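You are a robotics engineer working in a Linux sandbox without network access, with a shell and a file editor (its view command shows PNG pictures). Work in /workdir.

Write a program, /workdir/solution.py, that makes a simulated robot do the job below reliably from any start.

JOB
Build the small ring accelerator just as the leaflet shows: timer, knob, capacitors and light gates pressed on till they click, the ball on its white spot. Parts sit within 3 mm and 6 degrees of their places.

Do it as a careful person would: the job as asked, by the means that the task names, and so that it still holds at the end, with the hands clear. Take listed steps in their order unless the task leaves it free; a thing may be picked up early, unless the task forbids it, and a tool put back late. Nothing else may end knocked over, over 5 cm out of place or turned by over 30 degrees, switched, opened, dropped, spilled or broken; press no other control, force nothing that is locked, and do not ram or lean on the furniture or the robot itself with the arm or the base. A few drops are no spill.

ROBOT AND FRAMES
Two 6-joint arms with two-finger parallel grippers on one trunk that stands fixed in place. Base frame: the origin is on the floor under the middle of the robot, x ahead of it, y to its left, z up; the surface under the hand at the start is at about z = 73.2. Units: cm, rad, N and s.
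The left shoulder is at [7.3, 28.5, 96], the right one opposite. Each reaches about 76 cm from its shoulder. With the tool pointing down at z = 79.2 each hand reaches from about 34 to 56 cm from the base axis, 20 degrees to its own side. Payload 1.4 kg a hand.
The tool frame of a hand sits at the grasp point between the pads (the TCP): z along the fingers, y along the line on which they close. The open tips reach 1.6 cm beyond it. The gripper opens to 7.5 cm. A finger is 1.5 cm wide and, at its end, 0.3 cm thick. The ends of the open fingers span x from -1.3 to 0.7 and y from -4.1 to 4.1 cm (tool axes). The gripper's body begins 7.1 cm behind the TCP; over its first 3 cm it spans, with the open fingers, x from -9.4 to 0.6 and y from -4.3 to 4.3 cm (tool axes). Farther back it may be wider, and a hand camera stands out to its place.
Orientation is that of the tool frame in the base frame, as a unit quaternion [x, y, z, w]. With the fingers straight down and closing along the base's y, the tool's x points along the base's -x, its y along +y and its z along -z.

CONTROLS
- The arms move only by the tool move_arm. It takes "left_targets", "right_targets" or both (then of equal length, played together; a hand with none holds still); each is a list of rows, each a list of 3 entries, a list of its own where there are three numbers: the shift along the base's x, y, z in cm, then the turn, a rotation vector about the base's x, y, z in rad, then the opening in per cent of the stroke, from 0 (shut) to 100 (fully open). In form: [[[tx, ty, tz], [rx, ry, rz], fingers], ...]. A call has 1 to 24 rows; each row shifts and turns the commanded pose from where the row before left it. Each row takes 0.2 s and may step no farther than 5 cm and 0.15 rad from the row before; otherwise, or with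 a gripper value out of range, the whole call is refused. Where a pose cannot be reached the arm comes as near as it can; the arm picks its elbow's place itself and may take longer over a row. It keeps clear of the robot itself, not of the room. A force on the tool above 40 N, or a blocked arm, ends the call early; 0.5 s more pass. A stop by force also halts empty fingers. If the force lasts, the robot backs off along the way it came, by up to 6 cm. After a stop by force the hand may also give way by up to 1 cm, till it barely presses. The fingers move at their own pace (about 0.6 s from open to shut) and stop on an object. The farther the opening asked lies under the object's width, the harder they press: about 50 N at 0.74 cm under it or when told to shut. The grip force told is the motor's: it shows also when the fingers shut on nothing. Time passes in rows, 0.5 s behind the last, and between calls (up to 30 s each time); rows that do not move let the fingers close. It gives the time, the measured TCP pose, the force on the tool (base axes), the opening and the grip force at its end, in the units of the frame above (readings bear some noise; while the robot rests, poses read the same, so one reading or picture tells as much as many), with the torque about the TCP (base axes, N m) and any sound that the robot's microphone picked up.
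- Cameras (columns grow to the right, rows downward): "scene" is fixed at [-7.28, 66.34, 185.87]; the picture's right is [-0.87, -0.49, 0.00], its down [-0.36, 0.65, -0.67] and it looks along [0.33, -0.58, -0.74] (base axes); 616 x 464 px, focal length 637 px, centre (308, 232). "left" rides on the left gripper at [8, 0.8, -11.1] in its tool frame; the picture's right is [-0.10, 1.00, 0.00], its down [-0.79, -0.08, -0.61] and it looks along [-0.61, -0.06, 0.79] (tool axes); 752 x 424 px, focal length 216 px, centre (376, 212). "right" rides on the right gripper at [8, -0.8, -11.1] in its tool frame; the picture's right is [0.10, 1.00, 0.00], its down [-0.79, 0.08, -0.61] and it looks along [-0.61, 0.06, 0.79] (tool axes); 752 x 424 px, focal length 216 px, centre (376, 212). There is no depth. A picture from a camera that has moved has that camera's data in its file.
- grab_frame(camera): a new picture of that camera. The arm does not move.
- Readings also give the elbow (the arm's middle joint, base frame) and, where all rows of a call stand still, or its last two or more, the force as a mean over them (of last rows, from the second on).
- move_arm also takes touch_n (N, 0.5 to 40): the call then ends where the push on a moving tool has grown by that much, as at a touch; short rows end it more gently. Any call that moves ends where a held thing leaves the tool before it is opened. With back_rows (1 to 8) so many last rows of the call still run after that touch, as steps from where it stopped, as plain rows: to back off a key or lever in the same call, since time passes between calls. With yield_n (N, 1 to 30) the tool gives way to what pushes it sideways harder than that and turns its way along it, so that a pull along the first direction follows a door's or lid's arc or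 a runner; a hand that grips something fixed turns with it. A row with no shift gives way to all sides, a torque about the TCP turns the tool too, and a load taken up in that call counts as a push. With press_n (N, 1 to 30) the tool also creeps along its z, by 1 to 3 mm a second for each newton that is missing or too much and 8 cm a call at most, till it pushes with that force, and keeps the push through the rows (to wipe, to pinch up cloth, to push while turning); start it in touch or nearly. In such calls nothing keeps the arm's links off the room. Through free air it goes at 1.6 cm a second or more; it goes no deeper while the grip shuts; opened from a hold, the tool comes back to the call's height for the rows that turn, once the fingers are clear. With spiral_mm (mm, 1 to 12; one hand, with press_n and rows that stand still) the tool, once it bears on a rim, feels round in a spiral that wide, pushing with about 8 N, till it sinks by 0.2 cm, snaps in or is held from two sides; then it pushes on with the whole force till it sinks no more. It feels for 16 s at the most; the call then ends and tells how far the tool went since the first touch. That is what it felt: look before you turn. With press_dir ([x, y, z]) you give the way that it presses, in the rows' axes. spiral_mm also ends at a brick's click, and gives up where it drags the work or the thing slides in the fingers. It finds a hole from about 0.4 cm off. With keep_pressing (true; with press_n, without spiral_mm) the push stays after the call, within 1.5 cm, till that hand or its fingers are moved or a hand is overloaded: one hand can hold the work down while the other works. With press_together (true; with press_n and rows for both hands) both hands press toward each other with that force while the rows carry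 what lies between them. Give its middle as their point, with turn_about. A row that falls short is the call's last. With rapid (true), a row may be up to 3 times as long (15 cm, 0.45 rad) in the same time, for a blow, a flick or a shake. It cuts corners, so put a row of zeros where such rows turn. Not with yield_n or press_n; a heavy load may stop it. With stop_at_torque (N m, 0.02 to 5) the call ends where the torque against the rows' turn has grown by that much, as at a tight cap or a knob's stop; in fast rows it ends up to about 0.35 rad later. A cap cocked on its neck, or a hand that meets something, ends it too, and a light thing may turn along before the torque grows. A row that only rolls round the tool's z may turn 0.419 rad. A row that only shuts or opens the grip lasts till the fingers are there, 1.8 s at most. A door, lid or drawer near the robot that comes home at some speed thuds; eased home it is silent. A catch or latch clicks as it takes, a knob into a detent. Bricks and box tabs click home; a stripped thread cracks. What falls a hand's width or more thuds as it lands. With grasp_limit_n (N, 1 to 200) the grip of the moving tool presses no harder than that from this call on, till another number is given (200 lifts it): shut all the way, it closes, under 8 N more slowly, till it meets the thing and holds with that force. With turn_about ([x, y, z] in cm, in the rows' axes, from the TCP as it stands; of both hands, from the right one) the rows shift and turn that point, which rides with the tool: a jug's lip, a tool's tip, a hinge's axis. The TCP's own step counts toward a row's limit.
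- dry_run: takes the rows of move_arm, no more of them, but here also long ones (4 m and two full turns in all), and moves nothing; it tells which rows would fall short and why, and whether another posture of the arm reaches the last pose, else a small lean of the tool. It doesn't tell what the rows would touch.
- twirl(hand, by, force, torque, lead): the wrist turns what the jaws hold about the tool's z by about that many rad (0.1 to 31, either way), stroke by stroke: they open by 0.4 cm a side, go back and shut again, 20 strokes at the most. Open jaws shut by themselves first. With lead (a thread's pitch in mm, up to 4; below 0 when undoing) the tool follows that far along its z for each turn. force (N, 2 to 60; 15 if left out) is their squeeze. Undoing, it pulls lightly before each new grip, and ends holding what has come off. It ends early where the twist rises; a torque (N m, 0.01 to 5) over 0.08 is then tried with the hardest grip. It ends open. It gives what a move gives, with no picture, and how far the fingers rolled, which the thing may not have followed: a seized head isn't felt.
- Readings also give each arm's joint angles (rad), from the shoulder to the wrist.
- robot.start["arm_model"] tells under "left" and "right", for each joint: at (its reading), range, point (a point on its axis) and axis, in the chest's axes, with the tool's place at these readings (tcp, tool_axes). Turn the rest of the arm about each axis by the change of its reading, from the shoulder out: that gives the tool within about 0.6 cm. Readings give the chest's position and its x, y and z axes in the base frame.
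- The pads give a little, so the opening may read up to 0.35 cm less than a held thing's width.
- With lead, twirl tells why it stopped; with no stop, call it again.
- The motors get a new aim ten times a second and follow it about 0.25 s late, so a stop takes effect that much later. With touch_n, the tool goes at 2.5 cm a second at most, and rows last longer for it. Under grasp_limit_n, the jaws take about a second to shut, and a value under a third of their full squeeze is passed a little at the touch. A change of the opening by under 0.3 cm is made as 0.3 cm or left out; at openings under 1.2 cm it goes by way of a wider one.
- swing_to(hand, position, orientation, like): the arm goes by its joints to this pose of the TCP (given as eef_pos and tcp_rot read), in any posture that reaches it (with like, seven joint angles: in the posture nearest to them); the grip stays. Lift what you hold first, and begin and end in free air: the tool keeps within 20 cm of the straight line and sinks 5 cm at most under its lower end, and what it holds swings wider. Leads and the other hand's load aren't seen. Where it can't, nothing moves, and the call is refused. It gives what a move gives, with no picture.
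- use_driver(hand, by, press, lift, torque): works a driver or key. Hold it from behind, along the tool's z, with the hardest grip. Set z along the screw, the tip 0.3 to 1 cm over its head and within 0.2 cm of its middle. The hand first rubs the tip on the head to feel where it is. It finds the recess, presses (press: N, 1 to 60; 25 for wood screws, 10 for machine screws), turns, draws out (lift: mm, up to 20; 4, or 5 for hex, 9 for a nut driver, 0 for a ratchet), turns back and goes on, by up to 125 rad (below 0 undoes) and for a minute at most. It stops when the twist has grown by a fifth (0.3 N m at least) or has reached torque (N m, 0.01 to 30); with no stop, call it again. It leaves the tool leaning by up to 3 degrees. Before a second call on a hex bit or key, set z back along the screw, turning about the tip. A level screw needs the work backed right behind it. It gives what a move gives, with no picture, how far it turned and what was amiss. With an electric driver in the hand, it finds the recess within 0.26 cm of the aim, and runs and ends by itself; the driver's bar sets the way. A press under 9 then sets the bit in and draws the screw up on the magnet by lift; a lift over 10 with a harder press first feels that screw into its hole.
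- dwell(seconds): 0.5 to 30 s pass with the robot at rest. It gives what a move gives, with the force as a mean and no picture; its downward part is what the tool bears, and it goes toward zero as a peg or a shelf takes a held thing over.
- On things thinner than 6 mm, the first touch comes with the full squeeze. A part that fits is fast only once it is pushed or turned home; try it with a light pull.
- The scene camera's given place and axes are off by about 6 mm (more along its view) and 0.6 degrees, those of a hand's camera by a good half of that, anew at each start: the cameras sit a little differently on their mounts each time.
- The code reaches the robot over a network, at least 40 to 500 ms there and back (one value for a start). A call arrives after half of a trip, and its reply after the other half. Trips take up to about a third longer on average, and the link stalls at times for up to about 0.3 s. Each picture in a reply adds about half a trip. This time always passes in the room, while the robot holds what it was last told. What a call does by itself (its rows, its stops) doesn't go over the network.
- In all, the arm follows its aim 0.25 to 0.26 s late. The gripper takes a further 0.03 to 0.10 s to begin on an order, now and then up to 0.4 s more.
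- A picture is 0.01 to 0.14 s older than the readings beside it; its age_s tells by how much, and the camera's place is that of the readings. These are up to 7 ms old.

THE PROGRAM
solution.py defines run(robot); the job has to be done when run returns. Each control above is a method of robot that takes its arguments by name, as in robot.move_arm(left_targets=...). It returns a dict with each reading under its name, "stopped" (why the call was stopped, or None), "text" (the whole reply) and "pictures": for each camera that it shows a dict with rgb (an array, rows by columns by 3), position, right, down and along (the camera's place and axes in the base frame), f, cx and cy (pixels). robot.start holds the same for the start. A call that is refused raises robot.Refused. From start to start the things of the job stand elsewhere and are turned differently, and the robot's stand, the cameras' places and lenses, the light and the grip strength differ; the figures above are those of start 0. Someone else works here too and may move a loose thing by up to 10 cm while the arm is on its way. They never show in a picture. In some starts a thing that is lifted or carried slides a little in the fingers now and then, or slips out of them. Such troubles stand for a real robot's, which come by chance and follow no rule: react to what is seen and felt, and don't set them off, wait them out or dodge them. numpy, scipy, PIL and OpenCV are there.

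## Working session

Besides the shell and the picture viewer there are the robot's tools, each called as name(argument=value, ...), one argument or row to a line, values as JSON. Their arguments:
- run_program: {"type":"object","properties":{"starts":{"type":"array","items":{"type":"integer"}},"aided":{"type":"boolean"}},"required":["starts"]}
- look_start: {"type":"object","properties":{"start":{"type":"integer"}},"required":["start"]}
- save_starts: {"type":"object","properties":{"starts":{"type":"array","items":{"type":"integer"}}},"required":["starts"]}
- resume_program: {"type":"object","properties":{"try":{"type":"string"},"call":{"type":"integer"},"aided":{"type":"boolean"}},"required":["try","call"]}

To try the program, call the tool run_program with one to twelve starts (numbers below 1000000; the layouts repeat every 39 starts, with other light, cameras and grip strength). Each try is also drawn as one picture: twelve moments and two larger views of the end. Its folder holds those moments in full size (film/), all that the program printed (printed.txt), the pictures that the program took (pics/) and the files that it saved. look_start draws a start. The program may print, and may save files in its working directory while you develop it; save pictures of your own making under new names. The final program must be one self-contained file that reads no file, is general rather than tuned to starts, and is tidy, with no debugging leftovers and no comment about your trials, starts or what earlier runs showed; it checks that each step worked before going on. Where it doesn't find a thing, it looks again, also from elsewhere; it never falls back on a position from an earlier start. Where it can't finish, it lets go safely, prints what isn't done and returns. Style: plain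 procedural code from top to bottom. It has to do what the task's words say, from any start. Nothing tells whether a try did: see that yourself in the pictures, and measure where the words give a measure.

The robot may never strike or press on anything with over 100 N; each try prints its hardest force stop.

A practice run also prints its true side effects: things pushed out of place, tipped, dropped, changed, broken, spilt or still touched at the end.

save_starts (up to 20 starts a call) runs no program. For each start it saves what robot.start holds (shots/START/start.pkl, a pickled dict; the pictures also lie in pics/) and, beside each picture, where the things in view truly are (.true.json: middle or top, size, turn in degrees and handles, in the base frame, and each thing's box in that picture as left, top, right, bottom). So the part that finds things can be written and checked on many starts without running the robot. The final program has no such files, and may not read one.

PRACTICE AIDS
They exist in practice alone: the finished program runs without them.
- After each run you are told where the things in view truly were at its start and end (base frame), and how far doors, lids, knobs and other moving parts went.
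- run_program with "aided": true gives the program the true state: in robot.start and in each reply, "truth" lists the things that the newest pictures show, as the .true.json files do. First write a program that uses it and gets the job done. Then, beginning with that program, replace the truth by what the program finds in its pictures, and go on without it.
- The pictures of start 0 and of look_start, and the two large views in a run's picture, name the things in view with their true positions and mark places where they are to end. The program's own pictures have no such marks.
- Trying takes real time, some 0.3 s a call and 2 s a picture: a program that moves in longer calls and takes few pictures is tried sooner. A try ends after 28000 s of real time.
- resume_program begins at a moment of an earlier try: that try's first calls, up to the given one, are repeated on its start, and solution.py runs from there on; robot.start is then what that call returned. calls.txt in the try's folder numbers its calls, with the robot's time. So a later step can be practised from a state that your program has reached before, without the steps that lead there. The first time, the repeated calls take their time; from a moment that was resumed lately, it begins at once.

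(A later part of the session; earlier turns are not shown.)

```bash
cd /workdir && cat src/5_move.py
```

```text
# ---------------------------------------------------------------- clearance
# A relief is a height map of all that the arms must keep above.

GRAIN = 0.2
RELIEF_CORNER, RELIEF_SIZE = np.array([-10.0, -115.0]), (550, 1050)
RELIEF_X, RELIEF_Y = np.meshgrid(*[c + GRAIN * (np.arange(n) + 0.5) for c, n in zip(RELIEF_CORNER, RELIEF_SIZE)], indexing="ij")
DOWN = turn("y", PI)


def fixed_relief():
    """The table, the robot's own shelf, and the leaflet and spools or, till they are found, the room where they may be."""
    x, y = RELIEF_X, RELIEF_Y
    if world.mat is None:
        heights = np.where(x > 52, np.minimum(80 + 2.1 * (x - 52), 103), 80)
    else:
        heights = np.where(on_mat(x, y), MAT_TOP, MAT_TOP - MAT_THICKNESS)
        for spool in world.spools:
            heights = np.where(np.hypot(x - spool[0, 3], y - spool[1, 3]) < 10.3, MAT_TOP + 8, heights)
        back, along, _ = np.moveaxis(carry(inverse(world.leaflet), np.dstack([x, y, 0 * x])), -1, 0)
        heights = np.where((back > -0.2) & (abs(along) < 21.8), np.minimum(MAT_TOP + 1.5 + 2.3 * back, 103), heights)
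    return np.where((x < 16.3) & (abs(y) < 52), 91, heights).astype(np.float32)


def raise_relief(heights, shape, T):
    back = inverse(T)
    for solid, planes in zip(shape.solids, shape.planes):
        cells = (carry(T, solid)[:, :2] - RELIEF_CORNER) / GRAIN
        area = tuple(slice(max(int(a), 0), max(int(b) + 1, 0)) for a, b in zip(cells.min(0), cells.max(0)))
        a, b, c, d = (planes @ back).T
        level = (0.03 - d - RELIEF_X[area][..., None] * a - RELIEF_Y[area][..., None] * b) / np.where(abs(c) < 1e-6, 1e-6, c)
        top, bottom = np.where(c > -1e-6, level, 1e9).min(-1), np.where(c > -1e-6, -1e9, level).max(-1)
        heights[area] = np.where(top >= bottom, np.maximum(heights[area], top - 0.03), heights[area])


def relief(without=None):
    """The relief with the board and all parts that lie about, but for one."""
    heights = world.fixed.copy()
    if world.board_known:
        raise_relief(heights, world.built, board_pose())
    for part in world.parts:
        if part is not without and part.pose is not None:
            raise_relief(heights, part.kind.shape, part.pose)
    return heights


def widened(heights, margin):
    cells = round(margin / GRAIN)
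    return grown(heights, cells) if cells < 5 else cv2.dilate(heights, np.ones((2 * cells - 1,) * 2))


def headroom(heights, points):
    """How far the lowest of each set of points stays above the relief."""
    i, j = (((points[..., k] - RELIEF_CORNER[k]) / GRAIN).clip(0, RELIEF_SIZE[k] - 1).astype(np.int32) for k in (0, 1))
    ground = np.take(heights.reshape(*heights.shape[:-2], -1), i * RELIEF_SIZE[1] + j, -1, mode="clip")
    return (points[..., 2] - ground).min(-1)


def ring_of(corners, spacing):
    """Points along a closed polygon."""
    corners = np.array(corners, float)
    return np.concatenate([np.linspace(a, b, int(norm(b - a) / spacing) + 1, endpoint=False)
                           for a, b in zip(corners, np.roll(corners, -1, 0))])


def finger_cloud():
    rings = []
    for z in (FINGER_TIP, 1.2, 0.8, 0.3, -0.3, -1.1, -2, -3, -4, -4.9, -6.2):
        far, thickness = (np.interp(-z, -FINGER_SECTIONS[:, 0], FINGER_SECTIONS[:, k]) for k in (1, 2))
        rings.append(ring_of([(0.6, 0, z), (0.6, thickness, z), (far, min(thickness, 0.3 + thickness / 2), z), (far, 0, z)],
                             0.45 + 0.2 * (FINGER_TIP - z)))
    return np.concatenate(rings)


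FINGER_CLOUD = finger_cloud()
CUBE = np.array([v for v in itertools.product((-1, 0, 1), repeat=3) if any(v)], float)
PALM_CLOUD = np.concatenate([ring_of(rectangle(-9.8, 1, -5, 5, z), 2) for z in (-6, -10.4)] + [cylinder(shift(-4.4, 0, -16), 3.8, 3)])


def hand_cloud(arm, opening):
    """Points on the fingers, the palm, the camera and its stalk, in the tool's frame."""
    finger = FINGER_CLOUD + [0, opening / 2, 0]
    camera = carry(arm.mount, 1.3 * CUBE - [0, 0, 0.5])
    return np.concatenate([finger, finger * [1, -1, 1], PALM_CLOUD, camera, np.linspace(camera.mean(0), (0, 0, -13), 5)])


def arm_cloud(arm, q):
    """Points round the wrist and the forearm."""
    elbow, pitch, yaw, _ = (frame[..., :3, 3] for frame in true_frames(arm, q))
    middles = np.stack([yaw, pitch, 0.6 * pitch + 0.4 * elbow], -2)
    return (middles[..., None, :] + 5 * unit(CUBE[CUBE[:, 2] <= 0])).reshape(*q.shape[:-1], -1, 3)


def travel_room(arm, q, heights):
    """The headroom of the hand, its load and the wrist at these joint readings."""
    cloud = hand_cloud(arm, arm.opening)[::2]
    if arm.load is not None:
        cloud = np.r_[cloud, carry(arm.in_hand, arm.load.kind.shape.points[::4])]
    return np.minimum(headroom(heights, carry(tool_at(arm, q), cloud)), headroom(heights, arm_cloud(arm, q)))


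# ---------------------------------------------------------------- moving

def read_arms(reply):
    world.reply = reply
    world.clicked |= any(line.startswith("heard") and ("snap" in line or "click" in line) for line in reply["text"].splitlines())
    for arm in world.arms:
        arm.q = np.delete(reply[arm.name + "_joint angles"], 2)
        arm.opening = max(reply[arm.name + "_opening"], 0.0)
        arm.force = np.array(reply[arm.name + "_ft_force"])


def tool_now(arm):
    return tool_at(arm, arm.q)


def stated_tool(arm, q):
    return arm.base @ link_frames(arm, q)[3]


def send(arm, steps, **options):
    """Plays steps of shift and turn; tells whether something stopped them."""
    for first in range(0, len(steps), 24):
        rows = [[step[:3].tolist(), step[3:].tolist(), 100 * arm.grip / STROKE] for step in steps[first:first + 24]]
        read_arms(world.robot.move_arm(**{arm.name + "_targets": rows}, **options))
        for step in steps[first:first + 24]:
            arm.aim = moved(arm.aim, step)
        if world.reply["stopped"] or "out of reach" in world.reply["text"]:
            arm.aim = stated_tool(arm, arm.q)
            return True
    return False


def lag(arm):
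    """How far the command lies ahead of the tool. The joints are soft, so this grows with any push."""
    return stride(stated_tool(arm, arm.q), arm.aim)


def ease(arm, free_lag):
    """Takes back what the command has gained since the tool last moved freely."""
    back = free_lag - lag(arm)
    n = int(max(norm(back[:3]) / 0.8, norm(back[3:]) / 0.05)) + 1
    send(arm, [back / n] * n)


def steps_through(arm, path, length=4.5):
    """The steps along a path of joint readings, each short enough for one row."""
    steps = []
    for a, b in zip(path, path[1:]):
        for n in itertools.count(1):
            poses = stated_tool(arm, np.linspace(a, b, n + 1))
            leg = np.array([stride(A, B) for A, B in zip(poses, poses[1:])])
            if norm(leg[:, :3]).max() < length and norm(leg[:, 3:]).max() < 0.145:
                break
        steps += list(leg)
    return steps


def line_to(arm, q, T):
    """The joint readings along the straight line from q to a pose."""
    start = tool_at(arm, q)
    way = stride(start, T)
    n = int(norm(way[:3]) / 4.2) + 1
    return [q, *nearest_joints(arm, np.array([moved(start, way * k / n) for k in range(1, n + 1)]))]


def glide(arm, T, **options):
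    """A straight move; tells whether something stopped it."""
    return send(arm, steps_through(arm, line_to(arm, arm.q, T)), **options)


def miss(arm, T, size):
    """How far a thing of this size at the tool is from where it would be with the tool at T."""
    way = stride(tool_now(arm), T)
    return np.hypot(norm(way[:3] * [1, 1, 0.3]), size * norm(way[3:]))


def settle(arm, T, size, tolerance, tries):
    """Corrects the command till friction no longer keeps the tool from a pose."""
    for _ in range(tries):
        if miss(arm, T, size) < tolerance:
            break
        note("   settle", stride(tool_now(arm), T) * [10, 10, 10, 57, 57, 57])
        glide(arm, T)


def lower(arm, T, floor, step, steer_above=-9.0):
    """Lowers the tool along the vertical through T to a height above it; tells whether something held it first."""
    first = arm.free_lag = lag(arm)
    for _ in range(30):
        now = tool_now(arm)
        height = now[2, 3] - T[2, 3]
        if height < floor + 0.15:
            return False
        note("   lower", stride(now, T) * [10, 10, 10, 57, 57, 57], "lag", (lag(arm) - first)[:3] * 10, arm.force)
        if height > steer_above:
            drop = min(max(step, 0.6 * (height - floor) * (floor >= 0)), height - floor)
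            stopped = glide(arm, shift(z=height - drop) @ T, **({"touch_n": 10} if drop > 1.5 else {}))
        else:
            drop = 2 * step
            stopped = glide(arm, shift(z=-drop) @ now)
        if stopped:
            raise Trouble("the way down is stopped: " + str(world.reply["stopped"]))
        if now[2, 3] - tool_now(arm)[2, 3] > 0.8 * drop:
            arm.free_lag = lag(arm)
        if arm.free_lag[2] - lag(arm)[2] > 0.85 or first[2] - lag(arm)[2] > 2:
            break
    return True


def rise(arm, height):
    """Goes straight up, in short steps at first; tells whether something held the tool back."""
    T, first = tool_now(arm), lag(arm)
    for z in [z for z in (0.5, 1.2) if z < height - 0.3] + [height]:
        glide(arm, shift(z=z) @ T)
        note("   rise", stride(tool_now(arm), T) * [10, 10, 10, 57, 57, 57], "lag", (lag(arm) - first)[:3] * 10, arm.force)
        if lag(arm)[2] - first[2] > 1.1:
            ease(arm, first)
            return True
    return False


def set_grip(arm, opening, **options):
    arm.grip = float(np.clip(opening, 0, STROKE))
    send(arm, [np.zeros(6)], **options)


TUCKED = np.array([0.0, 1.55, 1.25, PI / 2, 0.0])
RISES = (0, 1.5, 3, 4.5, 6, 8, 12, 18, 25)


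def ways_up(arm, T, heights):
    """The heights above a pose at which the arm is in free air, with its joint readings there."""
    q = nearest_joints(arm, shift(z=RISES) @ T)
    free = (travel_room(arm, q, heights) > 0.9) & (slack(q) > min(slack(q[0]), 0) - 0.1)
    return [(rise, joints) for rise, joints, usable in zip(RISES, q, free) if usable] or [(0, q[0])]


def route(arm, goal):
    """The lowest free way to a pose: straight up, over by the joints, and straight down."""
    start, bare = tool_now(arm), relief()
    for heights in (np.maximum(widened(bare, 1.4), MAT_TOP + 4), widened(bare, 0.4)):
        pairs = sorted(itertools.product(ways_up(arm, start, heights), ways_up(arm, goal, heights)), key=lambda p: p[0][0] + p[1][0])
        for tucked, ((first, a), (last, b)) in itertools.product((False, True), pairs):
            over = [a, np.r_[a[0], TUCKED], np.r_[b[0], TUCKED], b] if tucked else [a, b]
            samples = np.concatenate([np.linspace(p, r, 3 + int(25 * abs(r - p).max()))[1:-1] for p, r in zip(over, over[1:])])
            high_ends = [q for q in (a, b) if tool_at(arm, q)[2, 3] > MAT_TOP + 9]
            if travel_room(arm, samples, heights).min() > min([0.8] + [travel_room(arm, q, heights) - 0.2 for q in high_ends]):
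                up = line_to(arm, arm.q, shift(z=first) @ start) if first else []
                return [leg for leg in (up, over, line_to(arm, b, goal) if last else []) if leg]
    raise Trouble("no free way leads there")


def travel(arm, goal):
    """Takes the tool to a pose through free air, after parking the other arm."""
    if slack(joints_for(arm, goal)) < 0:
        raise Trouble("a pose lies out of reach")
    for other in world.arms:
        if other is not arm and not other.parked:
            park(other)
    drive(arm, goal)


def drive(arm, goal):
    arm.parked = False
    steps = []
    for leg in route(arm, goal):
        steps += steps_through(arm, leg) + [np.zeros(6)]
    if send(arm, steps) or norm(stride(tool_now(arm), goal)[:3]) > 2.5:
        raise Trouble("the arm has not arrived: " + str(world.reply["stopped"]))


def park(arm):
    drive(arm, tool_at(arm, np.r_[-0.9, TUCKED]))
    arm.parked = True


# ---------------------------------------------------------------- looking

def wait(seconds):
    read_arms(world.robot.dwell(seconds=seconds))


def snap(arm):
    """A view from the hand's camera, taken when the arm has come to rest."""
    if arm.q[2] < LEAST_ELBOW + 0.08:
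        wait(1)
    for _ in range(3):
        picture = world.robot.grab_frame(camera=arm.name)["pictures"][arm.name]
        view = make_view(arm, picture)
        if norm(stride(stated_tool(arm, arm.q) @ arm.stated_mount, camera_of(picture)) * [1, 1, 1, 20, 20, 20]) < 0.5:
            break
        note("  still moving")
        wait(1)
    return view


def viewpoints(arm, target, distance, direction=(0, 0, -1)):
    """Free tool poses that show the target beside the gripper, each with how poorly it does so."""
    yaw, pitch, aside, away = (grid.ravel() for grid in np.meshgrid(
        np.arange(-180, 180, 15) * DEG, np.arange(10, 125, 12) * DEG, (-0.45, 0, 0.45), distance * np.array([1, 1.25, 1.6, 2])))
    mount = calibration(arm)[1]
    tools = turn("z", yaw) @ turn("y", -pitch) @ DOWN
    rays = unit(np.einsum("nij,nj->ni", (tools @ mount)[:, :3, :3], np.c_[aside, np.full(len(yaw), -0.35), np.ones(len(yaw))]))
    tools[:, :3, 3] = target - away[:, None] * rays - (tools @ mount)[:, :3, 3]
    q = joints_for(arm, tools)
    k = np.flatnonzero((slack(q) > 0.12) & (rays[:, 2] < -0.35))
    if len(k):
        clear = in_sight(target - away[k, None] * rays[k], target) | (world.mat is None)
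        k = k[clear & (travel_room(arm, q[k], widened(relief(), 1.4)) > 2)]
    costs = away[k] / distance + 2.5 * (1 - rays[k] @ unit(np.array(direction, float))) + 0.3 * abs(aside[k])
    return tools[k], q[k], costs


def look_at(target, distance, direction=(0, 0, -1), arms=None):
    """A view of the target by whichever hand gives the best one."""
    choices = []
    for arm in arms or world.arms:
        tools, q, costs = viewpoints(arm, target, distance, direction)
        costs = costs + 0.04 * norm(q - arm.q) + 0.25 * abs(q[:, 5])
        choices += [(costs[k], arm, tools[k]) for k in np.argsort(costs)[:1]]
    if not choices:
        raise Trouble("no camera can be brought there")
    _, arm, T = min(choices, key=lambda choice: choice[0])
    travel(arm, T)
    return snap(arm)


def find_board(arms):
    """Looks over the table from above till the board is found."""
    for x, y in itertools.product((36, 42, 30), (-18, -34, -2, 14)):
        view = look_at(np.array([x, y, BOARD_TOP]), 34, (0.2, 0, -1), [min(arms, key=lambda arm: abs(arm.base[1, 3] - y))])
        if search_board(view):
            world.board_known, world.board_lost = True, False
            return view
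    raise Trouble("the board is not to be found")


def calibrate(arm, count):
    """Shows the board to one hand camera in postures that differ as much as they can."""
    tools, q, costs = viewpoints(arm, board_pose()[:3, 3], 24)
    good = costs < costs.min() + 0.75
    tools, q, views = tools[good], q[good], []
    used = [q[costs[good].argmin()]]
    for _ in range(count - 1):
        used.append(q[norm((q[:, None] - np.array(used)) * [2, 2, 2, 1, 1, 0.7]).min(1).argmax()])
    for goal in [tool_at(arm, joints) for joints in used[:1] + sorted(used[1:], key=lambda joints: joints[5])]:
        travel(arm, goal)
        view = snap(arm)
        if (views and track_board(view)) or search_board(view):
            views.append(view)
    return views


def set_up(robot):
    world.__dict__.clear()
    world.robot, world.parts, world.built, world.arms = robot, [], BARE_BOARD, []
    world.mat, world.upset = None, set()
    world.board_known = world.board_lost = world.clicked = False
    world.fixed = fixed_relief()
    world.state = np.zeros(48)
    world.doubt = np.diag(np.r_[ERROR_SPREAD, ERROR_SPREAD, 1, 1, 1, 1, 1, DEG] ** 2)
    for k, (name, side) in enumerate((("left", -1), ("right", 1))):
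        world.arms.append(Record(name=name, side=side, slot=np.arange(21) + 21 * k, base=shift(6, -30 * side, 96),
                                 grip=STROKE, load=None, balance=np.zeros(3, np.float32), parked=False))
    read_arms(robot.start)
    for arm in world.arms:
        picture = robot.start["pictures"][arm.name]
        arm.aim = stated_tool(arm, arm.q)
        arm.mount = arm.stated_mount = inverse(stated_tool(arm, arm.q)) @ camera_of(picture)
        find_camera_mount(arm, make_view(arm, picture))
```

```bash
cd /workdir && cat src/7_act.py
```

```text
# ---------------------------------------------------------------- keeping track of the parts

BY_SIZE = [BLUE_COIL, ORANGE_COIL, TIMER, CAPACITOR, CURVE, CLIP, DISC, GATE, KNOB, BALL]


def gather(views):
    for kind in BY_SIZE:
        collect(views, kind)
    for part, view in itertools.product(world.parts, views):
        if part.kind is CAPACITOR and part.pose is not None and part.top_known < 1:
            note_print(view, part)


def seek(kinds):
    """Looks for lost parts of these kinds: first where they were last, then all over the table."""
    front, back, right, left = world.mat
    spots = [(*part.last[:2], direction) for direction in ((0, 0, -1), (0, 0.6, -1), (0, -0.6, -1))
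             for part in lost_parts() if part.kind in kinds and part.last is not None]
    ys = sorted(np.linspace(right + 10, left - 6, 6), key=lambda y: -y if kinds[0] in (CURVE, CLIP) else y)
    spots += [(x, y, direction) for direction in ((0.2, 0, -1), (0.3, 0.6, -1), (0.3, -0.6, -1))
              for side in (ys[:3], ys[3:]) for x in (back + 3, front + 7, (front + back) / 2) for y in side]
    for x, y, direction in spots:
        if not any(part.kind in kinds for part in lost_parts()):
            return
        try:
            gather([look_at(np.array([x, y, MAT_TOP + 1]), 22, direction)])
        except Trouble:
            continue


def survey():
    """Finds the board, calibrates both arms on it, and finds the mat, the fixtures and the parts."""
    find_board(world.arms)
    views = []
    for arm in world.arms[::-1]:
        views += calibrate(arm, 7)
    x, y, _ = world.state[BOARD.slot]
    for arm in world.arms:
        for ahead, aside in ((-7, 26), (13, 26), (13, 44), (-7, 44)):
            views.insert(0, look_at(np.array([x + ahead, y - arm.side * aside, MAT_TOP]), 26, arms=[arm]))
            track_board(views[0])
    for view in views:
        view.pose = camera_at(view.arm, view.q)
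    world.mat = find_mat(views)
    world.leaflet, world.spools = find_fixtures(views)
    world.fixed = fixed_relief()
    world.parts = [Record(kind=kind, pose=None, last=None, place=None, blame=0, stops=0, failures=0)
                   for kind in BY_SIZE for _ in kind.places or [None]]
    gather(views)
    for kinds in ([CURVE, CLIP], [kind for kind in STEPS if kind not in (CURVE, CLIP)]):
        seek(kinds)


def laid_down(kind, T):
    """The resting pose nearest to T."""
    rest = max(kind.rests, key=lambda rest: rest[2, :3] @ T[2, :3])
    R, (x, y, _) = T @ inverse(rest), middle_of(kind, T)
    return shift(x, y, ground_height(x, y)) @ turn("z", np.arctan2(R[1, 0] - R[0, 1], R[0, 0] + R[1, 1])) @ rest


def lose(part, T):
    part.last, part.pose = middle_of(part.kind, T), None


def recheck(view, part, thorough):
    """Fits a loose part afresh near where it was; if thorough, in whichever way it may lie there."""
    kind, back = part.kind, inverse(view.pose)
    middle = middle_of(kind, back @ part.pose)
    evidence, screens = setting(view, part, back @ part.pose)
    T, reach = laid_down(kind, part.pose), int(view.focal / middle[2]) + 1
    starts = [slid(view, kind, T, likeness(view, kind, back @ T, evidence, reach)[1]), part.pose]
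    fit = max((fit_resting(view, kind, start, evidence, screens) for start in starts[:1 + thorough]), key=lambda f: f.merit)
    if thorough:
        other = search_part(view, kind, evidence, project(view, middle), reach, screens, fit.match < 0.62 or kind.name in world.upset)
        if other and other.merit > fit.merit + 0.02:
            return other
    return fit


def update(part, fit):
    """Takes over a new fit, keeping what is known of a capacitor's top."""
    along = part.pose[:3, 2] @ fit.pose[:3, 2]
    part.pose, part.doubt = fit.pose, fit.doubt
    if part.kind is CAPACITOR and along < -0.8:
        swap_ends(part)
    elif along < 0.8:
        part.top_known = 0.0
    if max(rest[2, :3] @ fit.pose[2, :3] for rest in (part.kind.rests[:part.kind.usual_rests] @ part.kind.twins[:, None]).reshape(-1, 4, 4)) < 0.8:
        world.upset.add(part.kind.name)


def review(view, target):
    """Brings the target and its neighbours up to date; those that are not there count as lost."""
    track_mat(view, screens_of(view, surroundings(view)))
    centre = middle_of(target.kind, target.pose)
    near = [part for part in world.parts if part.pose is not None and norm(middle_of(part.kind, part.pose) - centre) < 16]
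    for part in sorted(near, key=lambda part: part is target):
        if part is target or shows(view, middle_of(part.kind, part.pose)):
            fit = recheck(view, part, part is target)
            note("  recheck", part.kind.name, part is target, fit.match, fit.score, stride(part.pose, fit.pose) * [10, 10, 10, 57, 57, 57])
            if part is target: show("hover", view, part.kind.shape, Record(pose=inverse(view.pose) @ fit.pose, score=fit.match))
            if fit.match > (0.55 if part is target else 0.72):
                update(part, fit)
            elif part is target or fit.match < 0.2:
                lose(part, part.pose)
    gather([view])


def find_top(part):
    """Looks at the ends of a capacitor till it is clear which one bears the print."""
    for side in (1, -1, 1, -1):
        if part.pose is not None and part.top_known < 0.3:
            review(look_at(middle_of(part.kind, part.pose), 17, side * part.pose[:3, 2] + [0, 0, -0.9]), part)


# ---------------------------------------------------------------- taking and setting down

def holds(arm, width):
    return abs(arm.opening - width + 0.1) < 0.55


def above(arm, T, height):
    """The pose so far above T, or as far as the arm can go."""
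    poses = shift(z=height * np.array([1, 0.75, 0.5, 0.35])) @ T
    return poses[(slack(joints_for(arm, poses)) > 0.02).argmax()]


def approach(move):
    """Looks at the part from above its grasp; tells whether the planned move still suits."""
    arm, part, before = move.arm, move.part, move.part.pose
    arm.grip = min(move.width + move.play, STROKE)
    travel(arm, above(arm, part.pose @ move.grasp @ move.skew, 5))
    review(snap(arm), part)
    if part.pose is None:
        return False
    twin = min(part.kind.twins, key=lambda twin: norm(gap(before, part.pose @ twin)[3:]))
    part.pose, part.doubt = part.pose @ twin, restated(part.doubt, inverse(twin))
    T = part.pose @ move.grasp @ move.skew
    room = headroom(widened(relief(part), 0.2), carry(T, hand_cloud(arm, arm.grip)))
    return norm(gap(before, part.pose) * [1, 1, 1, 6, 6, 6]) < 2 and room > 0.02 and slack(joints_for(arm, T)) > -0.05


def take(move):
    """Grips the part and notes how it sits in the hand."""
    arm, part, grasp = move.arm, move.part, move.grasp @ move.skew
    T = part.pose @ grasp
    settle(arm, shift(z=tool_now(arm)[2, 3] - T[2, 3]) @ T, 2, 0.4, 2)
    if lower(arm, T, 0, 0.8):
        ease(arm, arm.free_lag)
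        if tool_now(arm)[2, 3] > T[2, 3] + 0.35:
            raise Trouble("the fingers have met something")
    settle(arm, T, 2, 0.2, 2)
    view = snap(arm)
    seen = inverse(view.pose) @ part.pose
    fit = refit(view, part, seen, part.doubt + spread(0.05, 0.3 * DEG), resting_doubt(part.kind, part.pose, 0.4), [seen])
    show("grasp", view, part.kind.shape, fit)
    if fit.match < 0.35 and fit.score < 0.4:
        raise Trouble("the part is not between the fingers")
    part.pose = view.pose @ fit.pose
    settle(arm, part.pose @ grasp, 2, 0.22, 3)
    set_grip(arm, 0)
    note("  shut", arm.opening, world.reply[arm.name + "_finger_force"], gap(grasp, inverse(part.pose) @ tool_now(arm)) * [10, 10, 10, 57, 57, 57])
    if not holds(arm, move.width):
        set_grip(arm, move.width + move.play)
        raise Trouble("the fingers have not shut on the part")
    # The pads centre the part between them and turn it to lie flat on them.
    offset = gap(move.grasp, inverse(part.pose) @ tool_now(arm)) * [1, 0, 1, 0, 1, 0]
    arm.in_hand = arm.usual_hold = inverse(move.grasp @ nudge(offset))
    loose = spread((0.04, 0.06, 0.04), 2 * DEG) * (1 + 30 * (move.play > PLAY["take"]))
    arm.hold_doubt = fit.doubt + restated(loose, move.grasp @ shift(z=1))
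    arm.load, arm.width, arm.origin, part.pose = part, move.width, part.pose, None


def study_load(view):
    """Fits the part in the hand, allowing for it having slid."""
    arm = view.arm
    if not holds(arm, arm.width):
        raise Trouble("the part has left the fingers")
    mount, pads = calibration(arm)[1], shift(z=1)
    wide = restated(spread((0.4, 0.08, 0.5), np.array([4, 12, 4]) * DEG), inverse(arm.in_hand) @ pads)
    starts = inverse(mount) @ pads @ turn("y", np.array([0, -15, 15]) * DEG) @ inverse(pads) @ arm.in_hand
    fit = refit(view, arm.load, inverse(mount) @ arm.usual_hold, arm.hold_doubt, wide, starts)
    show("hand", view, arm.load.kind.shape, fit)
    arm.in_hand = mount @ fit.pose
    if fit.shifted:
        note("  SLID")
        arm.usual_hold, arm.hold_doubt = arm.in_hand, 2 * fit.doubt


def let_go(arm):
    """Opens the fingers as wide as there is room for, and draws them up."""
    part, T, heights = arm.load, tool_now(arm), widened(relief(), 0.2)
    plays = [play for play in (1.8, 1.3, 0.9) if headroom(heights, carry(T, hand_cloud(arm, arm.width + play))) > 0]
    set_grip(arm, arm.width + max(plays, default=PLAY["place"]))
    part.pose, arm.load = T @ arm.in_hand, None
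    rise(arm, 4)


def set_down(arm, end):
    """Sets the part in the hand down on the table."""
    part = arm.load
    travel(arm, above(arm, end @ inverse(arm.in_hand), 2.5))
    view = snap(arm)
    track_mat(view, screens_of(view, surroundings(view)))
    study_load(view)
    T = end @ inverse(arm.in_hand)
    if not lower(arm, T, 0.6, 0.8):
        settle(arm, shift(z=0.6) @ T, 5, 0.25, 3)
        lower(arm, T, -0.8, 0.3, 0.15)
    ease(arm, arm.free_lag)
    note("  set down", stride(tool_now(arm), T) * [10, 10, 10, 57, 57, 57])
    if tool_now(arm)[2, 3] > T[2, 3] + 0.7:
        raise Trouble("something lies under the part")
    let_go(arm)
    part.pose = laid_down(part.kind, part.pose)
    part.stops += 1


def recover(arm):
    """After trouble, leaves the hand empty and clear of the work."""
    wait(0.5)
    part = arm.load
    for choose in (stop_for_load, lambda arm: arm.origin):
        try:
            if arm.load is not None and holds(arm, arm.width):
                set_down(arm, choose(arm))
        except Trouble as trouble:
            note("TROUBLE in recovery", trouble)
    if arm.load is not None:
        T = tool_now(arm)
        if holds(arm, arm.width):
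            glide(arm, shift(z=MAT_TOP - T[2, 3]) @ T, touch_n=8)
            set_grip(arm, arm.width + PLAY["take"])
        world.upset.add(part.kind.name)
        lose(part, T @ arm.in_hand)
        arm.load = None
    if not arm.parked and tool_now(arm)[2, 3] < MAT_TOP + 9:
        rise(arm, 4)


# ---------------------------------------------------------------- building

def board_in(view):
    """The board's pose as this view shows it."""
    screens = screens_of(view, surroundings(view, built=False))[2:]
    fit = track_board(view, screens)
    if fit is None:
        unsettle(BOARD, 0.4, 1.5 * DEG)
        fit = track_board(view, screens) or search_board(view)
    if fit is None:
        world.board_lost = True
        raise Trouble("the board is not where it was")
    return view.pose @ fit.pose


def sight(move):
    """The tool pose that puts the part in the hand on its place, by a picture of both."""
    view = snap(move.arm)
    study_load(view)
    return board_in(view) @ move.place @ move.twin @ inverse(move.arm.in_hand)


def height_over(arm, T):
    return tool_now(arm)[2, 3] - T[2, 3]


def feel_in(arm, force):
    """Lets the arm feel for the way in with a spiral, and push on when it has found it."""
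    ease(arm, arm.free_lag)
    send(arm, [np.zeros(6)] * 2, press_n=force, spiral_mm=4, press_dir=[0, 0, -1])
    arm.aim = moved(stated_tool(arm, arm.q), arm.free_lag)


def press_home(arm, T):
    """Pushes ever harder, keeping the tool upright, till the part clicks."""
    while not world.clicked and arm.free_lag[2] - lag(arm)[2] < 4.6:
        note("   press", stride(tool_now(arm), T) * [10, 10, 10, 57, 57, 57], "lag", (lag(arm) - arm.free_lag)[:3] * 10, arm.force)
        if height_over(arm, T) < -0.7 or glide(arm, pose(tool_now(arm)[:3, 3] - [0, 0, 0.7], T[:3, :3])):
            break
    note("   pressed", world.clicked, stride(tool_now(arm), T) * [10, 10, 10, 57, 57, 57], arm.force)


def insert(move):
    """Brings the part in the hand onto its place; it is still held afterwards."""
    arm, kind = move.arm, move.part.kind
    size, hover = 0.8 * kind.radius, kind.engage + kind.drop + 0.35
    aside = shift(*move.end[:3, 0] * kind.berth)
    travel(arm, above(arm, move.end @ move.twin @ inverse(arm.in_hand), hover + 1.2))
    T = sight(move)
    settle(arm, aside @ shift(z=hover + 0.9) @ T, size, 0.25, 3)
    world.clicked = False
    for _ in range(4):
        if not lower(arm, aside @ T, hover + 0.2, 0.5):
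            T = sight(move)
            settle(arm, aside @ shift(z=hover) @ T, size, 0.07, 6)
            if MODE == 1 and kind.clicks: feel_in(arm, 20); note("  felt", stride(tool_now(arm), T) * [10, 10, 10, 57, 57, 57], world.clicked, arm.force)
            elif not (kind.berth and lower(arm, aside @ T, kind.engage - 0.5, 0.3)):
                lower(arm, T, -0.6, 0.3, min(kind.engage, PIN_HEIGHT) - 0.4)
        note("  held at", stride(tool_now(arm), T) * [10, 10, 10, 57, 57, 57], world.clicked)
        seated = 0.3 + kind.drop
        if not world.clicked and (max(kind.engage - 0.25, seated) if kind.clicks else seated) < height_over(arm, T) < hover:
            feel_in(arm, 20 if kind.clicks else 9)
            note("  felt", stride(tool_now(arm), T) * [10, 10, 10, 57, 57, 57], world.clicked, arm.force)
        if kind.clicks and height_over(arm, T) < kind.engage - 0.15:
            press_home(arm, T)
        ease(arm, arm.free_lag)
        if world.clicked if kind.clicks else height_over(arm, T) < seated:
            return
        T = sight(move)
        note("  stuck", stride(tool_now(arm), T) * [10, 10, 10, 57, 57, 57])
        if rise(arm, hover + 0.7 - height_over(arm, T)):
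            return
    raise Trouble("the part does not go onto its place")


def count_as_built(part, place):
    part.pose, part.place = None, place
    world.built = joined([(BARE_BOARD, shift())] + [(other.kind.shape, other.place) for other in world.parts if other.place is not None])


def check_seat(view, part, place):
    """Counts the part as built if the view shows it on its place; otherwise it is loose where it lies."""
    T = inverse(view.pose) @ board_in(view) @ place
    fit = refit(view, part, T, spread(0.05, 0.7 * DEG), spread(0.5, 8 * DEG), [T, T @ shift(z=0.6)])
    show("seat", view, part.kind.shape, fit)
    if part.kind.clicks and world.clicked or fit.match > 0.4 and norm(gap(T, fit.pose) * [1, 1, 1, 3, 3, 1]) < 0.35:
        count_as_built(part, place)
        return
    part.pose, part.doubt = view.pose @ fit.pose, fit.doubt
    raise Trouble("the part does not sit on its place")


def perform(move):
    part = move.part
    note("MOVE", part.kind.name, move.arm.name, middle_of(part.kind, part.pose), move.width, move.play, "to", move.end[:3, 3], move.place is not None, move.cost, (part.pose @ move.grasp)[:3, 2])
    part.blame = part.blame + blame_for(move)
    if not approach(move):
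        return
    take(move)
    if move.place is None:
        set_down(move.arm, move.end @ move.twin)
    else:
        insert(move)
        let_go(move.arm)
        check_seat(snap(move.arm), part, move.place)
    part.blame = 0


def advance(part):
    """One move toward building a part in."""
    if part.kind is CAPACITOR:
        find_top(part)
    if part.pose is None:
        return
    move = plan_move(part, free_places(part.kind))
    if move is None:
        other = in_the_way(part)
        move = other and plan_move(other, [])
    if move is None:
        review(look_at(middle_of(part.kind, part.pose), 17), part)
        raise Trouble("no grasp suits the part")
    perform(move)


def loose(kind):
    return [part for part in world.parts if part.kind is kind and part.place is None]


def build(kind):
    """Builds in all parts of a kind, taking each up afresh after trouble."""
    for _ in range(4 + 6 * len(kind.places)):
        if not loose(kind):
            return
        found = [part for part in loose(kind) if part.pose is not None]
        part = min(found, key=lambda part: (part.failures, -part.stops, norm(part.pose[:2, 3] - board_pose()[:2, 3])), default=None)
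        try:
            if world.board_lost:
                find_board(world.arms)
            if part is None:
                seek([kind])
                world.upset.update(other.kind.name for other in lost_parts() if other.kind is kind)
            else:
                advance(part)
        except Trouble as trouble:
            note("TROUBLE", trouble)
            if part is not None:
                part.failures += 1
            for arm in world.arms:
                recover(arm)
        if checkpoint(kind): return
```

```bash
cd /workdir && cat src/4_find.py
```

```text
# ---------------------------------------------------------------- finding things by colour
# A colour is three ranges: of log(red / green), of log(blue / green) and of log brightness,
# after the picture has been balanced on the mat.

MAT_COLOUR = np.array([68, 90, 77]) / 255
COLOURS = {"mat": ((-0.55, -0.15), (-0.35, -0.04), (-2.4, 0)), "lime": ((-2, -0.55), (-2, -0.25), (-2, 1)),
           "blue": ((-2, -0.2), (0.24, 2), (-3, 1)), "purple": ((0.08, 1), (0.22, 2), (-3, 1)),
           "red": ((0.5, 3), (-0.34, 0.3), (-3, 1)), "orange": ((0.38, 1.1), (-3, -0.42), (-3, 1)),
           "yellow": ((-0.12, 0.34), (-3, -0.66), (-3, 1)), "grey": ((-0.2, 0.04), (0.02, 0.25), (-2.2, -0.3)),
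           "dark": ((-0.15, 0.28), (-0.13, 0.25), (-5, -1.3)), "pale": ((-0.13, 0.075), (-0.08, 0.09), (-0.95, 1)),
           "table": ((0.07, 0.3), (-0.27, -0.06), (-1.2, 1))}


def colour_mask(view, colour, shadow=0.0):
    """The pixels of a colour, which may lie in a shadow so deep."""
    if view.shades is None:
        logs = np.log(cv2.GaussianBlur(view.light, (0, 0), 0.6) + 0.002) / 2.2
        red, green, blue = np.moveaxis(logs, 2, 0)
        mat = (abs(green - red - 0.3) < 0.15) & (abs(green - blue - 0.17) < 0.12)
        if mat.sum() > 6000:
            view.arm.balance = (np.log(MAT_COLOUR) - np.median(logs[mat][::7], 0)).astype(np.float32)
        logs += view.arm.balance
        view.shades = np.dstack([logs[..., 0] - logs[..., 1], logs[..., 2] - logs[..., 1], logs.max(2)])
    low, high = np.transpose(COLOURS[colour])
    return cv2.inRange(view.shades, low - [0, 0, shadow], high) > 0


def seen_share(views, colour, unseen=0.0):
    """For each cell of the table, the share of the views that show this colour there."""
    maps = [ground_map(view, colour_mask(view, colour).astype(np.uint8), MAT_TOP) for view in views]
    hits, looks = sum(found * shown.astype(int) for found, shown in maps), sum(shown.astype(int) for _, shown in maps)
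    return np.where(looks, hits / np.maximum(looks, 1), unseen).astype(np.float32)


def find_mat(views):
    """Finds the mat, calibrates on its edges, and gives its front, back, right and left limit."""
    size = [round(2 * half / CELL) | 1 for half in MAT_HALF]
    cover = cv2.blur(seen_share(views, "mat", 0.5), size, borderType=cv2.BORDER_CONSTANT)
    at = np.unravel_index(cover.argmax(), cover.shape)
    world.state[MAT.slot] = GROUND_X[at], GROUND_Y[at], 0
    if sum(track_mat(view, screens_of(view, [])) for view in views) < 3:
        raise Trouble("the mat is not to be found")
    for view in views:
        view.pose = camera_at(view.arm, view.q)
    return [middle + side * half for middle, half in zip(world.state[MAT.slot], MAT_HALF) for side in (-1, 1)]


def find_fixtures(views):
    """The foot of the leaflet and the middles of the spools on either side of it."""
    behind = (GROUND_X > world.mat[1] - 2) & (GROUND_X < world.mat[1] + 24)
    white, table = seen_share(views, "pale"), seen_share(views, "table")

    def foot(x, y):
        face, before = (x > 0) & (x < 3) & (abs(y) < 21), (x < 0) & (x > -3) & (abs(y) < 21)
        return balanced(face, before | ((x > -1) & (x < 2) & (abs(abs(y) - 22.5) < 1.5)))

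    _, leaflet = best_place(white, foot, np.arange(-16, 17, 2) * DEG, behind & (GROUND_X < world.mat[1] + 14))
    spools = []
    for side in (-1, 1):
        beside = behind & (side * (GROUND_Y - leaflet[1, 3]) > 28) & (GROUND_X > world.mat[1] + 9)
        beside &= (GROUND_Y > world.mat[2]) & (GROUND_Y < world.mat[3] + 5)
        spools.append(best_place(1 - table.clip(0, 0.5) * 2, lambda x, y: balanced(
            (x < 2) & (np.hypot(x, y) < 10), (x < 2) & (abs(np.hypot(x, y) - 11.5) < 1.5)), [0], beside)[1])
    return leaflet, spools


def on_mat(x, y, margin=0.0):
    x0, y0, yaw = world.state[MAT.slot]
    x, y = x - x0, y - y0
    return (abs(x + yaw * y) < MAT_HALF[0] - margin) & (abs(y - yaw * x) < MAT_HALF[1] - margin)


def on_board(x, y, margin=0.0):
    return (abs(carry(inverse(board_pose()), [(x, y, 0)])[0, :2]) + margin < BOARD_HALF).all()


def ground_height(x, y):
    """The height of what lies under a part: the board, the mat or the bare table."""
    if on_board(x, y):
        return BOARD_TOP
    return MAT_TOP if on_mat(x, y, -0.5) else MAT_TOP - MAT_THICKNESS


def middle_of(kind, T):
    return carry(T, [kind.middle])[..., 0, :]


def resting_doubt(kind, T, length):
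    """What is known of a part that lies about near this pose, as a covariance in its own frame."""
    x, y, z = middle_of(kind, T)
    if on_board(x, y, -0.8 * kind.radius):
        height, tilt = 0.7, 12 * DEG
    elif on_mat(x, y, -kind.radius) and not on_mat(x, y, kind.radius):
        height, tilt = 0.2, 4 * DEG
    else:
        height, tilt = 0.15, 0.8 * DEG
    return restated(spread((length, length, height), (tilt, tilt, 15 * DEG)), inverse(T) @ shift(x, y, z))


def silhouette(view, kind, T):
    """Where a part with pose T in the camera's frame shows its colour and where it does not, and their corner."""
    pixels = project(view, carry(T, np.concatenate(kind.shape.solids))).clip(-200, view.size + 200)
    rim = int(np.clip(0.45 * view.focal / middle_of(kind, T)[2], 3, 7))
    corner = np.floor(pixels.min(0)).astype(int) - rim - 1
    size = np.ceil(pixels.max(0)).astype(int) + rim + 2 - corner
    mask = convex_mask(view, kind.shape.solids, T, np.zeros(size[::-1], np.uint8), 1, corner)
    mask[(grown(mask, rim) > 0) & (mask == 0)] = 2
    for patch, normal in kind.shape.patches:
        if normal is None or (T[:3, :3] @ normal) @ carry(T, patch)[0] < 0:
            convex_mask(view, [patch], T, mask, 0 if normal is None else 2, corner)
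    return (mask == 1).astype(np.float32), (mask == 2).astype(np.float32), corner


def evidence_of(view, colour, unknown, shadow=0.0):
    """1 where the picture shows the colour, 0 where it does not, and in between where it cannot tell."""
    return np.where(unknown, 0.45, colour_mask(view, colour, shadow)).astype(np.float32)


def likeness(view, kind, T, evidence, reach):
    """How well a part's silhouette fits the colour when it may slide by some pixels, and by which it slides."""
    if middle_of(kind, T)[2] < 4:
        return 0.0, np.zeros(2)
    body, rim, corner = silhouette(view, kind, T)
    window = cv2.warpAffine(evidence, np.c_[np.eye(2), reach - corner].astype(float), np.add(body.shape[::-1], 2 * reach).tolist(),
                            flags=cv2.INTER_NEAREST, borderValue=0.45)
    extra = cv2.matchTemplate((window == 1).astype(np.float32), rim, cv2.TM_CCORR)
    scores = cv2.matchTemplate(window, body, cv2.TM_CCORR) / (body.sum() + extra + 1)
    return float(scores.max()), np.array(np.unravel_index(scores.argmax(), scores.shape))[::-1] - reach


def point_under(view, pixel, z):
    ray = view.pose[:3, :3] @ np.r_[(pixel - view.centre) / view.focal, 1]
    return view.pose[:3, 3] + ray * (z - view.pose[2, 3]) / min(ray[2], -1e-3)


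def slid(view, kind, T, pixels):
    """The pose, moved along the table so that it shows so many pixels away."""
    middle = middle_of(kind, T)
    there = point_under(view, project(view, carry(inverse(view.pose), [middle]))[0] + pixels, middle[2])
    return shift(*(there - middle)) @ T


def colour_candidates(view, kind, evidence, edges, reach):
    """Where the part's colour ends, across each sample of its silhouette."""
    body, rim, corner = silhouette(view, kind, edges.pose)
    near = edges.pixels[:, None] - corner + np.array([[-2], [2]]) * edges.normals[:, None]
    inward = pixels_at(body, near) * pixels_at(rim, near)[:, ::-1]
    steps = np.arange(-reach - 3, reach + 3.01)
    profile = pixels_at(evidence, edges.pixels[:, None] + steps[:, None] * edges.normals[:, None])
    fall = (profile[:, :-4] + profile[:, 1:-3] - profile[:, 3:-1] - profile[:, 4:]) / 2
    return peaks((inward[:, :1] - inward[:, 1:]) * fall - 0.6, steps[2:-2], 2.0)


def lamp_vote(view, kind, T):
    """1 if the red lamp of a light gate shows where this pose has it, -1 if it ought to but does not."""
    lamp = carry(T, [(0, 0, 2.85)])[0]
    pixel = project(view, lamp)
    if kind is not GATE or unit(lamp) @ T[:3, 2] > -0.15 or not inside(view, pixel, 4):
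        return 0
    u, v = pixel.round().astype(int)
    red, blue, _ = np.moveaxis(view.shades[v - 2:v + 3, u - 2:u + 3], 2, 0)
    return 0 if gripper_mask(view)[v, u] else 1 if (red + blue.clip(None, 0)).max() > 0.25 else -1


def rated(view, kind, fit, doubt, evidence):
    """Adds to a fit its covariance, how well the colour matches, and its merit on the whole."""
    fit.doubt = np.linalg.inv(np.linalg.inv(doubt) + fit.information)
    fit.match = likeness(view, kind, fit.pose, evidence, 1)[0]
    fit.merit = fit.match + 0.4 * fit.score + 0.06 * lamp_vote(view, kind, fit.pose)
    return fit


def fit_part(view, kind, T, doubt, evidence, screens, start=None):
    """Fits a part near pose T in the camera's frame: roughly by its colour, then finely by its edges."""
    scale = view.focal / max(middle_of(kind, T)[2], 5)
    search = [(int(reach * scale) + 3, reach * scale / 2 + 1) for reach in (0.9, 0.4)]
    rough = fit_edges(view, kind.shape, T, doubt, (), search, start, partial(colour_candidates, view, kind, evidence))
    return rated(view, kind, fit_edges(view, kind.shape, T, doubt, screens, NARROW, rough.pose), doubt, evidence)


def fit_resting(view, kind, T, evidence, screens):
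    """Fits a part that lies about near pose T."""
    fit = fit_part(view, kind, inverse(view.pose) @ T, resting_doubt(kind, T, 1.0), evidence, screens)
    fit.pose = view.pose @ fit.pose
    return fit


def search_part(view, kind, evidence, pixel, reach, screens, any_rest):
    """The best of all ways in which a part may lie near a pixel."""
    back, found = inverse(view.pose), []
    for rests in (kind.rests[:kind.usual_rests], kind.rests[kind.usual_rests:] if any_rest else []):
        tries = []
        for rest in rests:
            x, y, _ = point_under(view, pixel, MAT_TOP + middle_of(kind, rest)[2])
            yaws = np.arange(0, 360 / (len(kind.twins) if abs(rest[2, 2]) > 0.9 else 1), 15) * DEG
            poses = shift(x, y, ground_height(x, y)) @ turn("z", yaws) @ rest
            matches, slides = zip(*(likeness(view, kind, back @ T, evidence, reach) for T in poses))
            best = matches >= np.maximum(np.roll(matches, 1), np.roll(matches, -1)).clip(0.35)
            tries += [(matches[k], slid(view, kind, poses[k], slides[k])) for k in np.flatnonzero(best)]
        fits = [fit_resting(view, kind, T, evidence, screens) for _, T in sorted(tries, key=lambda t: -t[0])[:5]]
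        for fit in fits:
            fit.merit -= 0.05 * bool(found)
        found += fits
        if found and max(fit.match for fit in found) > 0.8:
            break
    return max(found, key=lambda fit: fit.merit, default=None)


def surroundings(view, part=None, built=True):
    """The kinds of the parts other than this one, each with its pose in the camera's frame."""
    poses = [board_pose() @ other.place if built and other.place is not None else
             tool_at(view.arm, view.q) @ view.arm.in_hand if other is view.arm.load else other.pose for other in world.parts]
    return [(other.kind, inverse(view.pose) @ T) for other, T in zip(world.parts, poses) if other is not part and T is not None]


def screens_of(view, parts):
    """The gripper, the board and these parts, as shapes with poses in the camera's frame."""
    return [gripper_screen(view), (BARE_BOARD, inverse(view.pose) @ board_pose())] + [(kind.shape, T) for kind, T in parts]


def covered(view, parts, colour=None, before=np.inf):
    """The pixels hidden by the gripper, the board's fittings, and parts that have this colour or lie nearer than a distance."""
    mask = np.zeros(view.size[::-1], np.uint8)
    convex_mask(view, BARE_BOARD.solids[1:], inverse(view.pose) @ board_pose(), mask)
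    for kind, T in parts:
        convex_mask(view, [s for s in kind.shape.solids if kind.colour == colour or norm(carry(T, s).mean(0)) < before], T, mask)
    return (grown(mask, 2) > 0) | gripper_mask(view)


def setting(view, part, T, shadow=0.0):
    """For a part near pose T in the camera's frame: the evidence of its colour, and the screens that may hide it."""
    kind, middle = part.kind, middle_of(part.kind, T)
    near = [(other, at) for other, at in surroundings(view, part)
            if norm(np.cross(middle_of(other, at), unit(middle))) < other.radius + 2 * kind.radius + 1]
    return evidence_of(view, kind.colour, covered(view, near, kind.colour, norm(middle)), shadow), screens_of(view, near)


def refit(view, part, T, tight, wide, starts):
    """Fits a part within a tight covariance of pose T in the camera's frame, unless it has clearly shifted."""
    evidence, screens = setting(view, part, T, 0.5)
    kept = fit_edges(view, part.kind.shape, T, tight, screens, MEDIUM[1:], starts[0])
    kept = rated(view, part.kind, kept, tight, evidence)
    free = max((fit_part(view, part.kind, starts[0], wide, evidence, screens, start) for start in starts), key=lambda fit: fit.merit)
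    kept.shifted, free.shifted = False, True
    note("   refit", kept.match, kept.score, gap(T, kept.pose) * [10, 10, 10, 57, 57, 57], "free", free.merit - kept.merit, gap(T, free.pose) * [10, 10, 10, 57, 57, 57])
    return free if free.merit > kept.merit + 0.06 else kept


def may_lie_at(x, y):
    """Whether a part can lie there, on the table before or between the fixtures."""
    front, back, right, left = world.mat
    cell = ((np.array([x, y]) - RELIEF_CORNER) / GRAIN).astype(int).clip(0, np.subtract(RELIEF_SIZE, 1))
    return front - 3 < x < back + 20 and right - 3.5 < y < left + 6 + 0.4 * (x - front) and (world.fixed[tuple(cell)] < 77 or x < back)


def in_sight(eye, spot):
    """Whether the fixtures leave the view from the eye to a spot free."""
    return headroom(world.fixed, np.linspace(eye, spot + 3 * unit(eye - spot), 30, axis=-2)) > 0


def sightings(view, kind, steepness):
    """Parts of a kind that the view shows apart from the known ones, at no flatter an angle than this."""
    evidence = evidence_of(view, kind.colour, covered(view, surroundings(view)))
    count, _, boxes, centres = cv2.connectedComponentsWithStats(
        cv2.morphologyEx((evidence == 1).astype(np.uint8), cv2.MORPH_CLOSE, np.ones((3, 3))))
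    found = []
    for (_, _, width, height, area), centre in zip(boxes[1:], centres[1:]):
        spot = point_under(view, centre, MAT_TOP + 1)
        sight = spot - view.pose[:3, 3]
        scale = view.focal / (sight @ view.pose[:3, 2])
        if -unit(sight)[2] < steepness or scale < 9 * steepness - 1.5 or not may_lie_at(*spot[:2]):
            continue
        size = kind.radius * scale
        if 0.25 < area / size ** 2 < 12 and in_sight(view.pose[:3, 3], spot):
            reach = int(0.3 * size + abs(max(width, height) / 2 - 0.8 * size)) + 2
            fit = search_part(view, kind, evidence, centre, reach, [gripper_screen(view)], kind.name in world.upset)
            if fit and fit.match > 0.5:
                show("seen_" + kind.colour, view, kind.shape, Record(pose=inverse(view.pose) @ fit.pose, score=fit.match))
                found.append(fit)
    return found


def shows(view, spot):
    seen = carry(inverse(view.pose), [spot])[0]
    pixel = project(view, seen)
    return (seen[2] > 4 and inside(view, pixel, 15) and not gripper_mask(view)[tuple(pixel[::-1].astype(int))]
            and in_sight(view.pose[:3, 3], spot))


def agreement(views, kind, T):
    """How well the three best views bear out that a part lies there."""
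    ranked = []
    for view in views:
        if shows(view, middle_of(kind, T)):
            ranked.append((norm(middle_of(kind, T) - view.pose[:3, 3]) ** 2 / (view.pose[2, 3] - MAT_TOP), view))
    matches = [likeness(view, kind, inverse(view.pose) @ T, evidence_of(view, kind.colour, gripper_mask(view)), 3)[0]
               for _, view in sorted(ranked, key=lambda pair: pair[0])[:3]]
    return np.mean(matches + matches[:1]) if matches else 0.0


def swap_ends(capacitor):
    flip = shift(z=3.4) @ turn("x", PI)
    capacitor.pose, capacitor.doubt = capacitor.pose @ flip, restated(capacitor.doubt, flip)


def note_print(view, part):
    """Weighs which end of a capacitor bears the print, which is its top, and turns its pose to suit."""
    T, red = inverse(view.pose) @ part.pose, colour_mask(view, "red")
    x, y = (grid.ravel() for grid in np.meshgrid(np.linspace(-0.55, 0.55, 9), np.linspace(-1.3, 1.3, 19)))
    for z, side in ((3.4, 1), (0, -1)):
        points = carry(T, np.c_[x, y, np.full(len(x), z)])
        pixels = project(view, points)
        facing = -side * unit(points.mean(0)) @ T[:3, 2]
        if facing > 0.3 and points[:, 2].min() > 3 and inside(view, pixels).all():
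            u, v = pixels.round().astype(int).T
            if not covered(view, surroundings(view, part), "red", norm(points.mean(0)))[v, u].any():
                part.top_known += side * np.clip((0.85 - red[v, u].mean()) / 0.15, -1, 1) * (facing * view.focal / points[0, 2] / 10) ** 2
    if part.top_known < 0:
        part.top_known *= -1
        swap_ends(part)


def lost_parts():
    return [part for part in world.parts if part.pose is None and part.place is None and all(arm.load is not part for arm in world.arms)]


def collect(views, kind):
    """Gives poses to those parts of a kind that have none, as far as the views show them."""
    for steepness, least in ((0.8, 0.72), (0.62, 0.68), (0.62, 0.55), (0.4, 0.55)):
        for view in views:
            missing = [part for part in lost_parts() if part.kind is kind]
            if not missing:
                return
            fits = sightings(view, kind, steepness)
            for fit in fits:
                fit.match = agreement(views, kind, fit.pose)
                note("seen", kind.name, middle_of(kind, fit.pose), round(fit.merit, 2), round(fit.match, 2))
            for part, fit in zip(missing, sorted((fit for fit in fits if fit.match > least), key=lambda fit: -fit.match)):
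                if all(other.pose is None or norm(middle_of(other.kind, other.pose) - middle_of(kind, fit.pose)) > 1.5 for other in world.parts):
                    part.pose, part.doubt, part.top_known, part.blame = fit.pose, fit.doubt, 0.0, 0
                    note("found", kind.name, middle_of(kind, fit.pose), fit.match)
```

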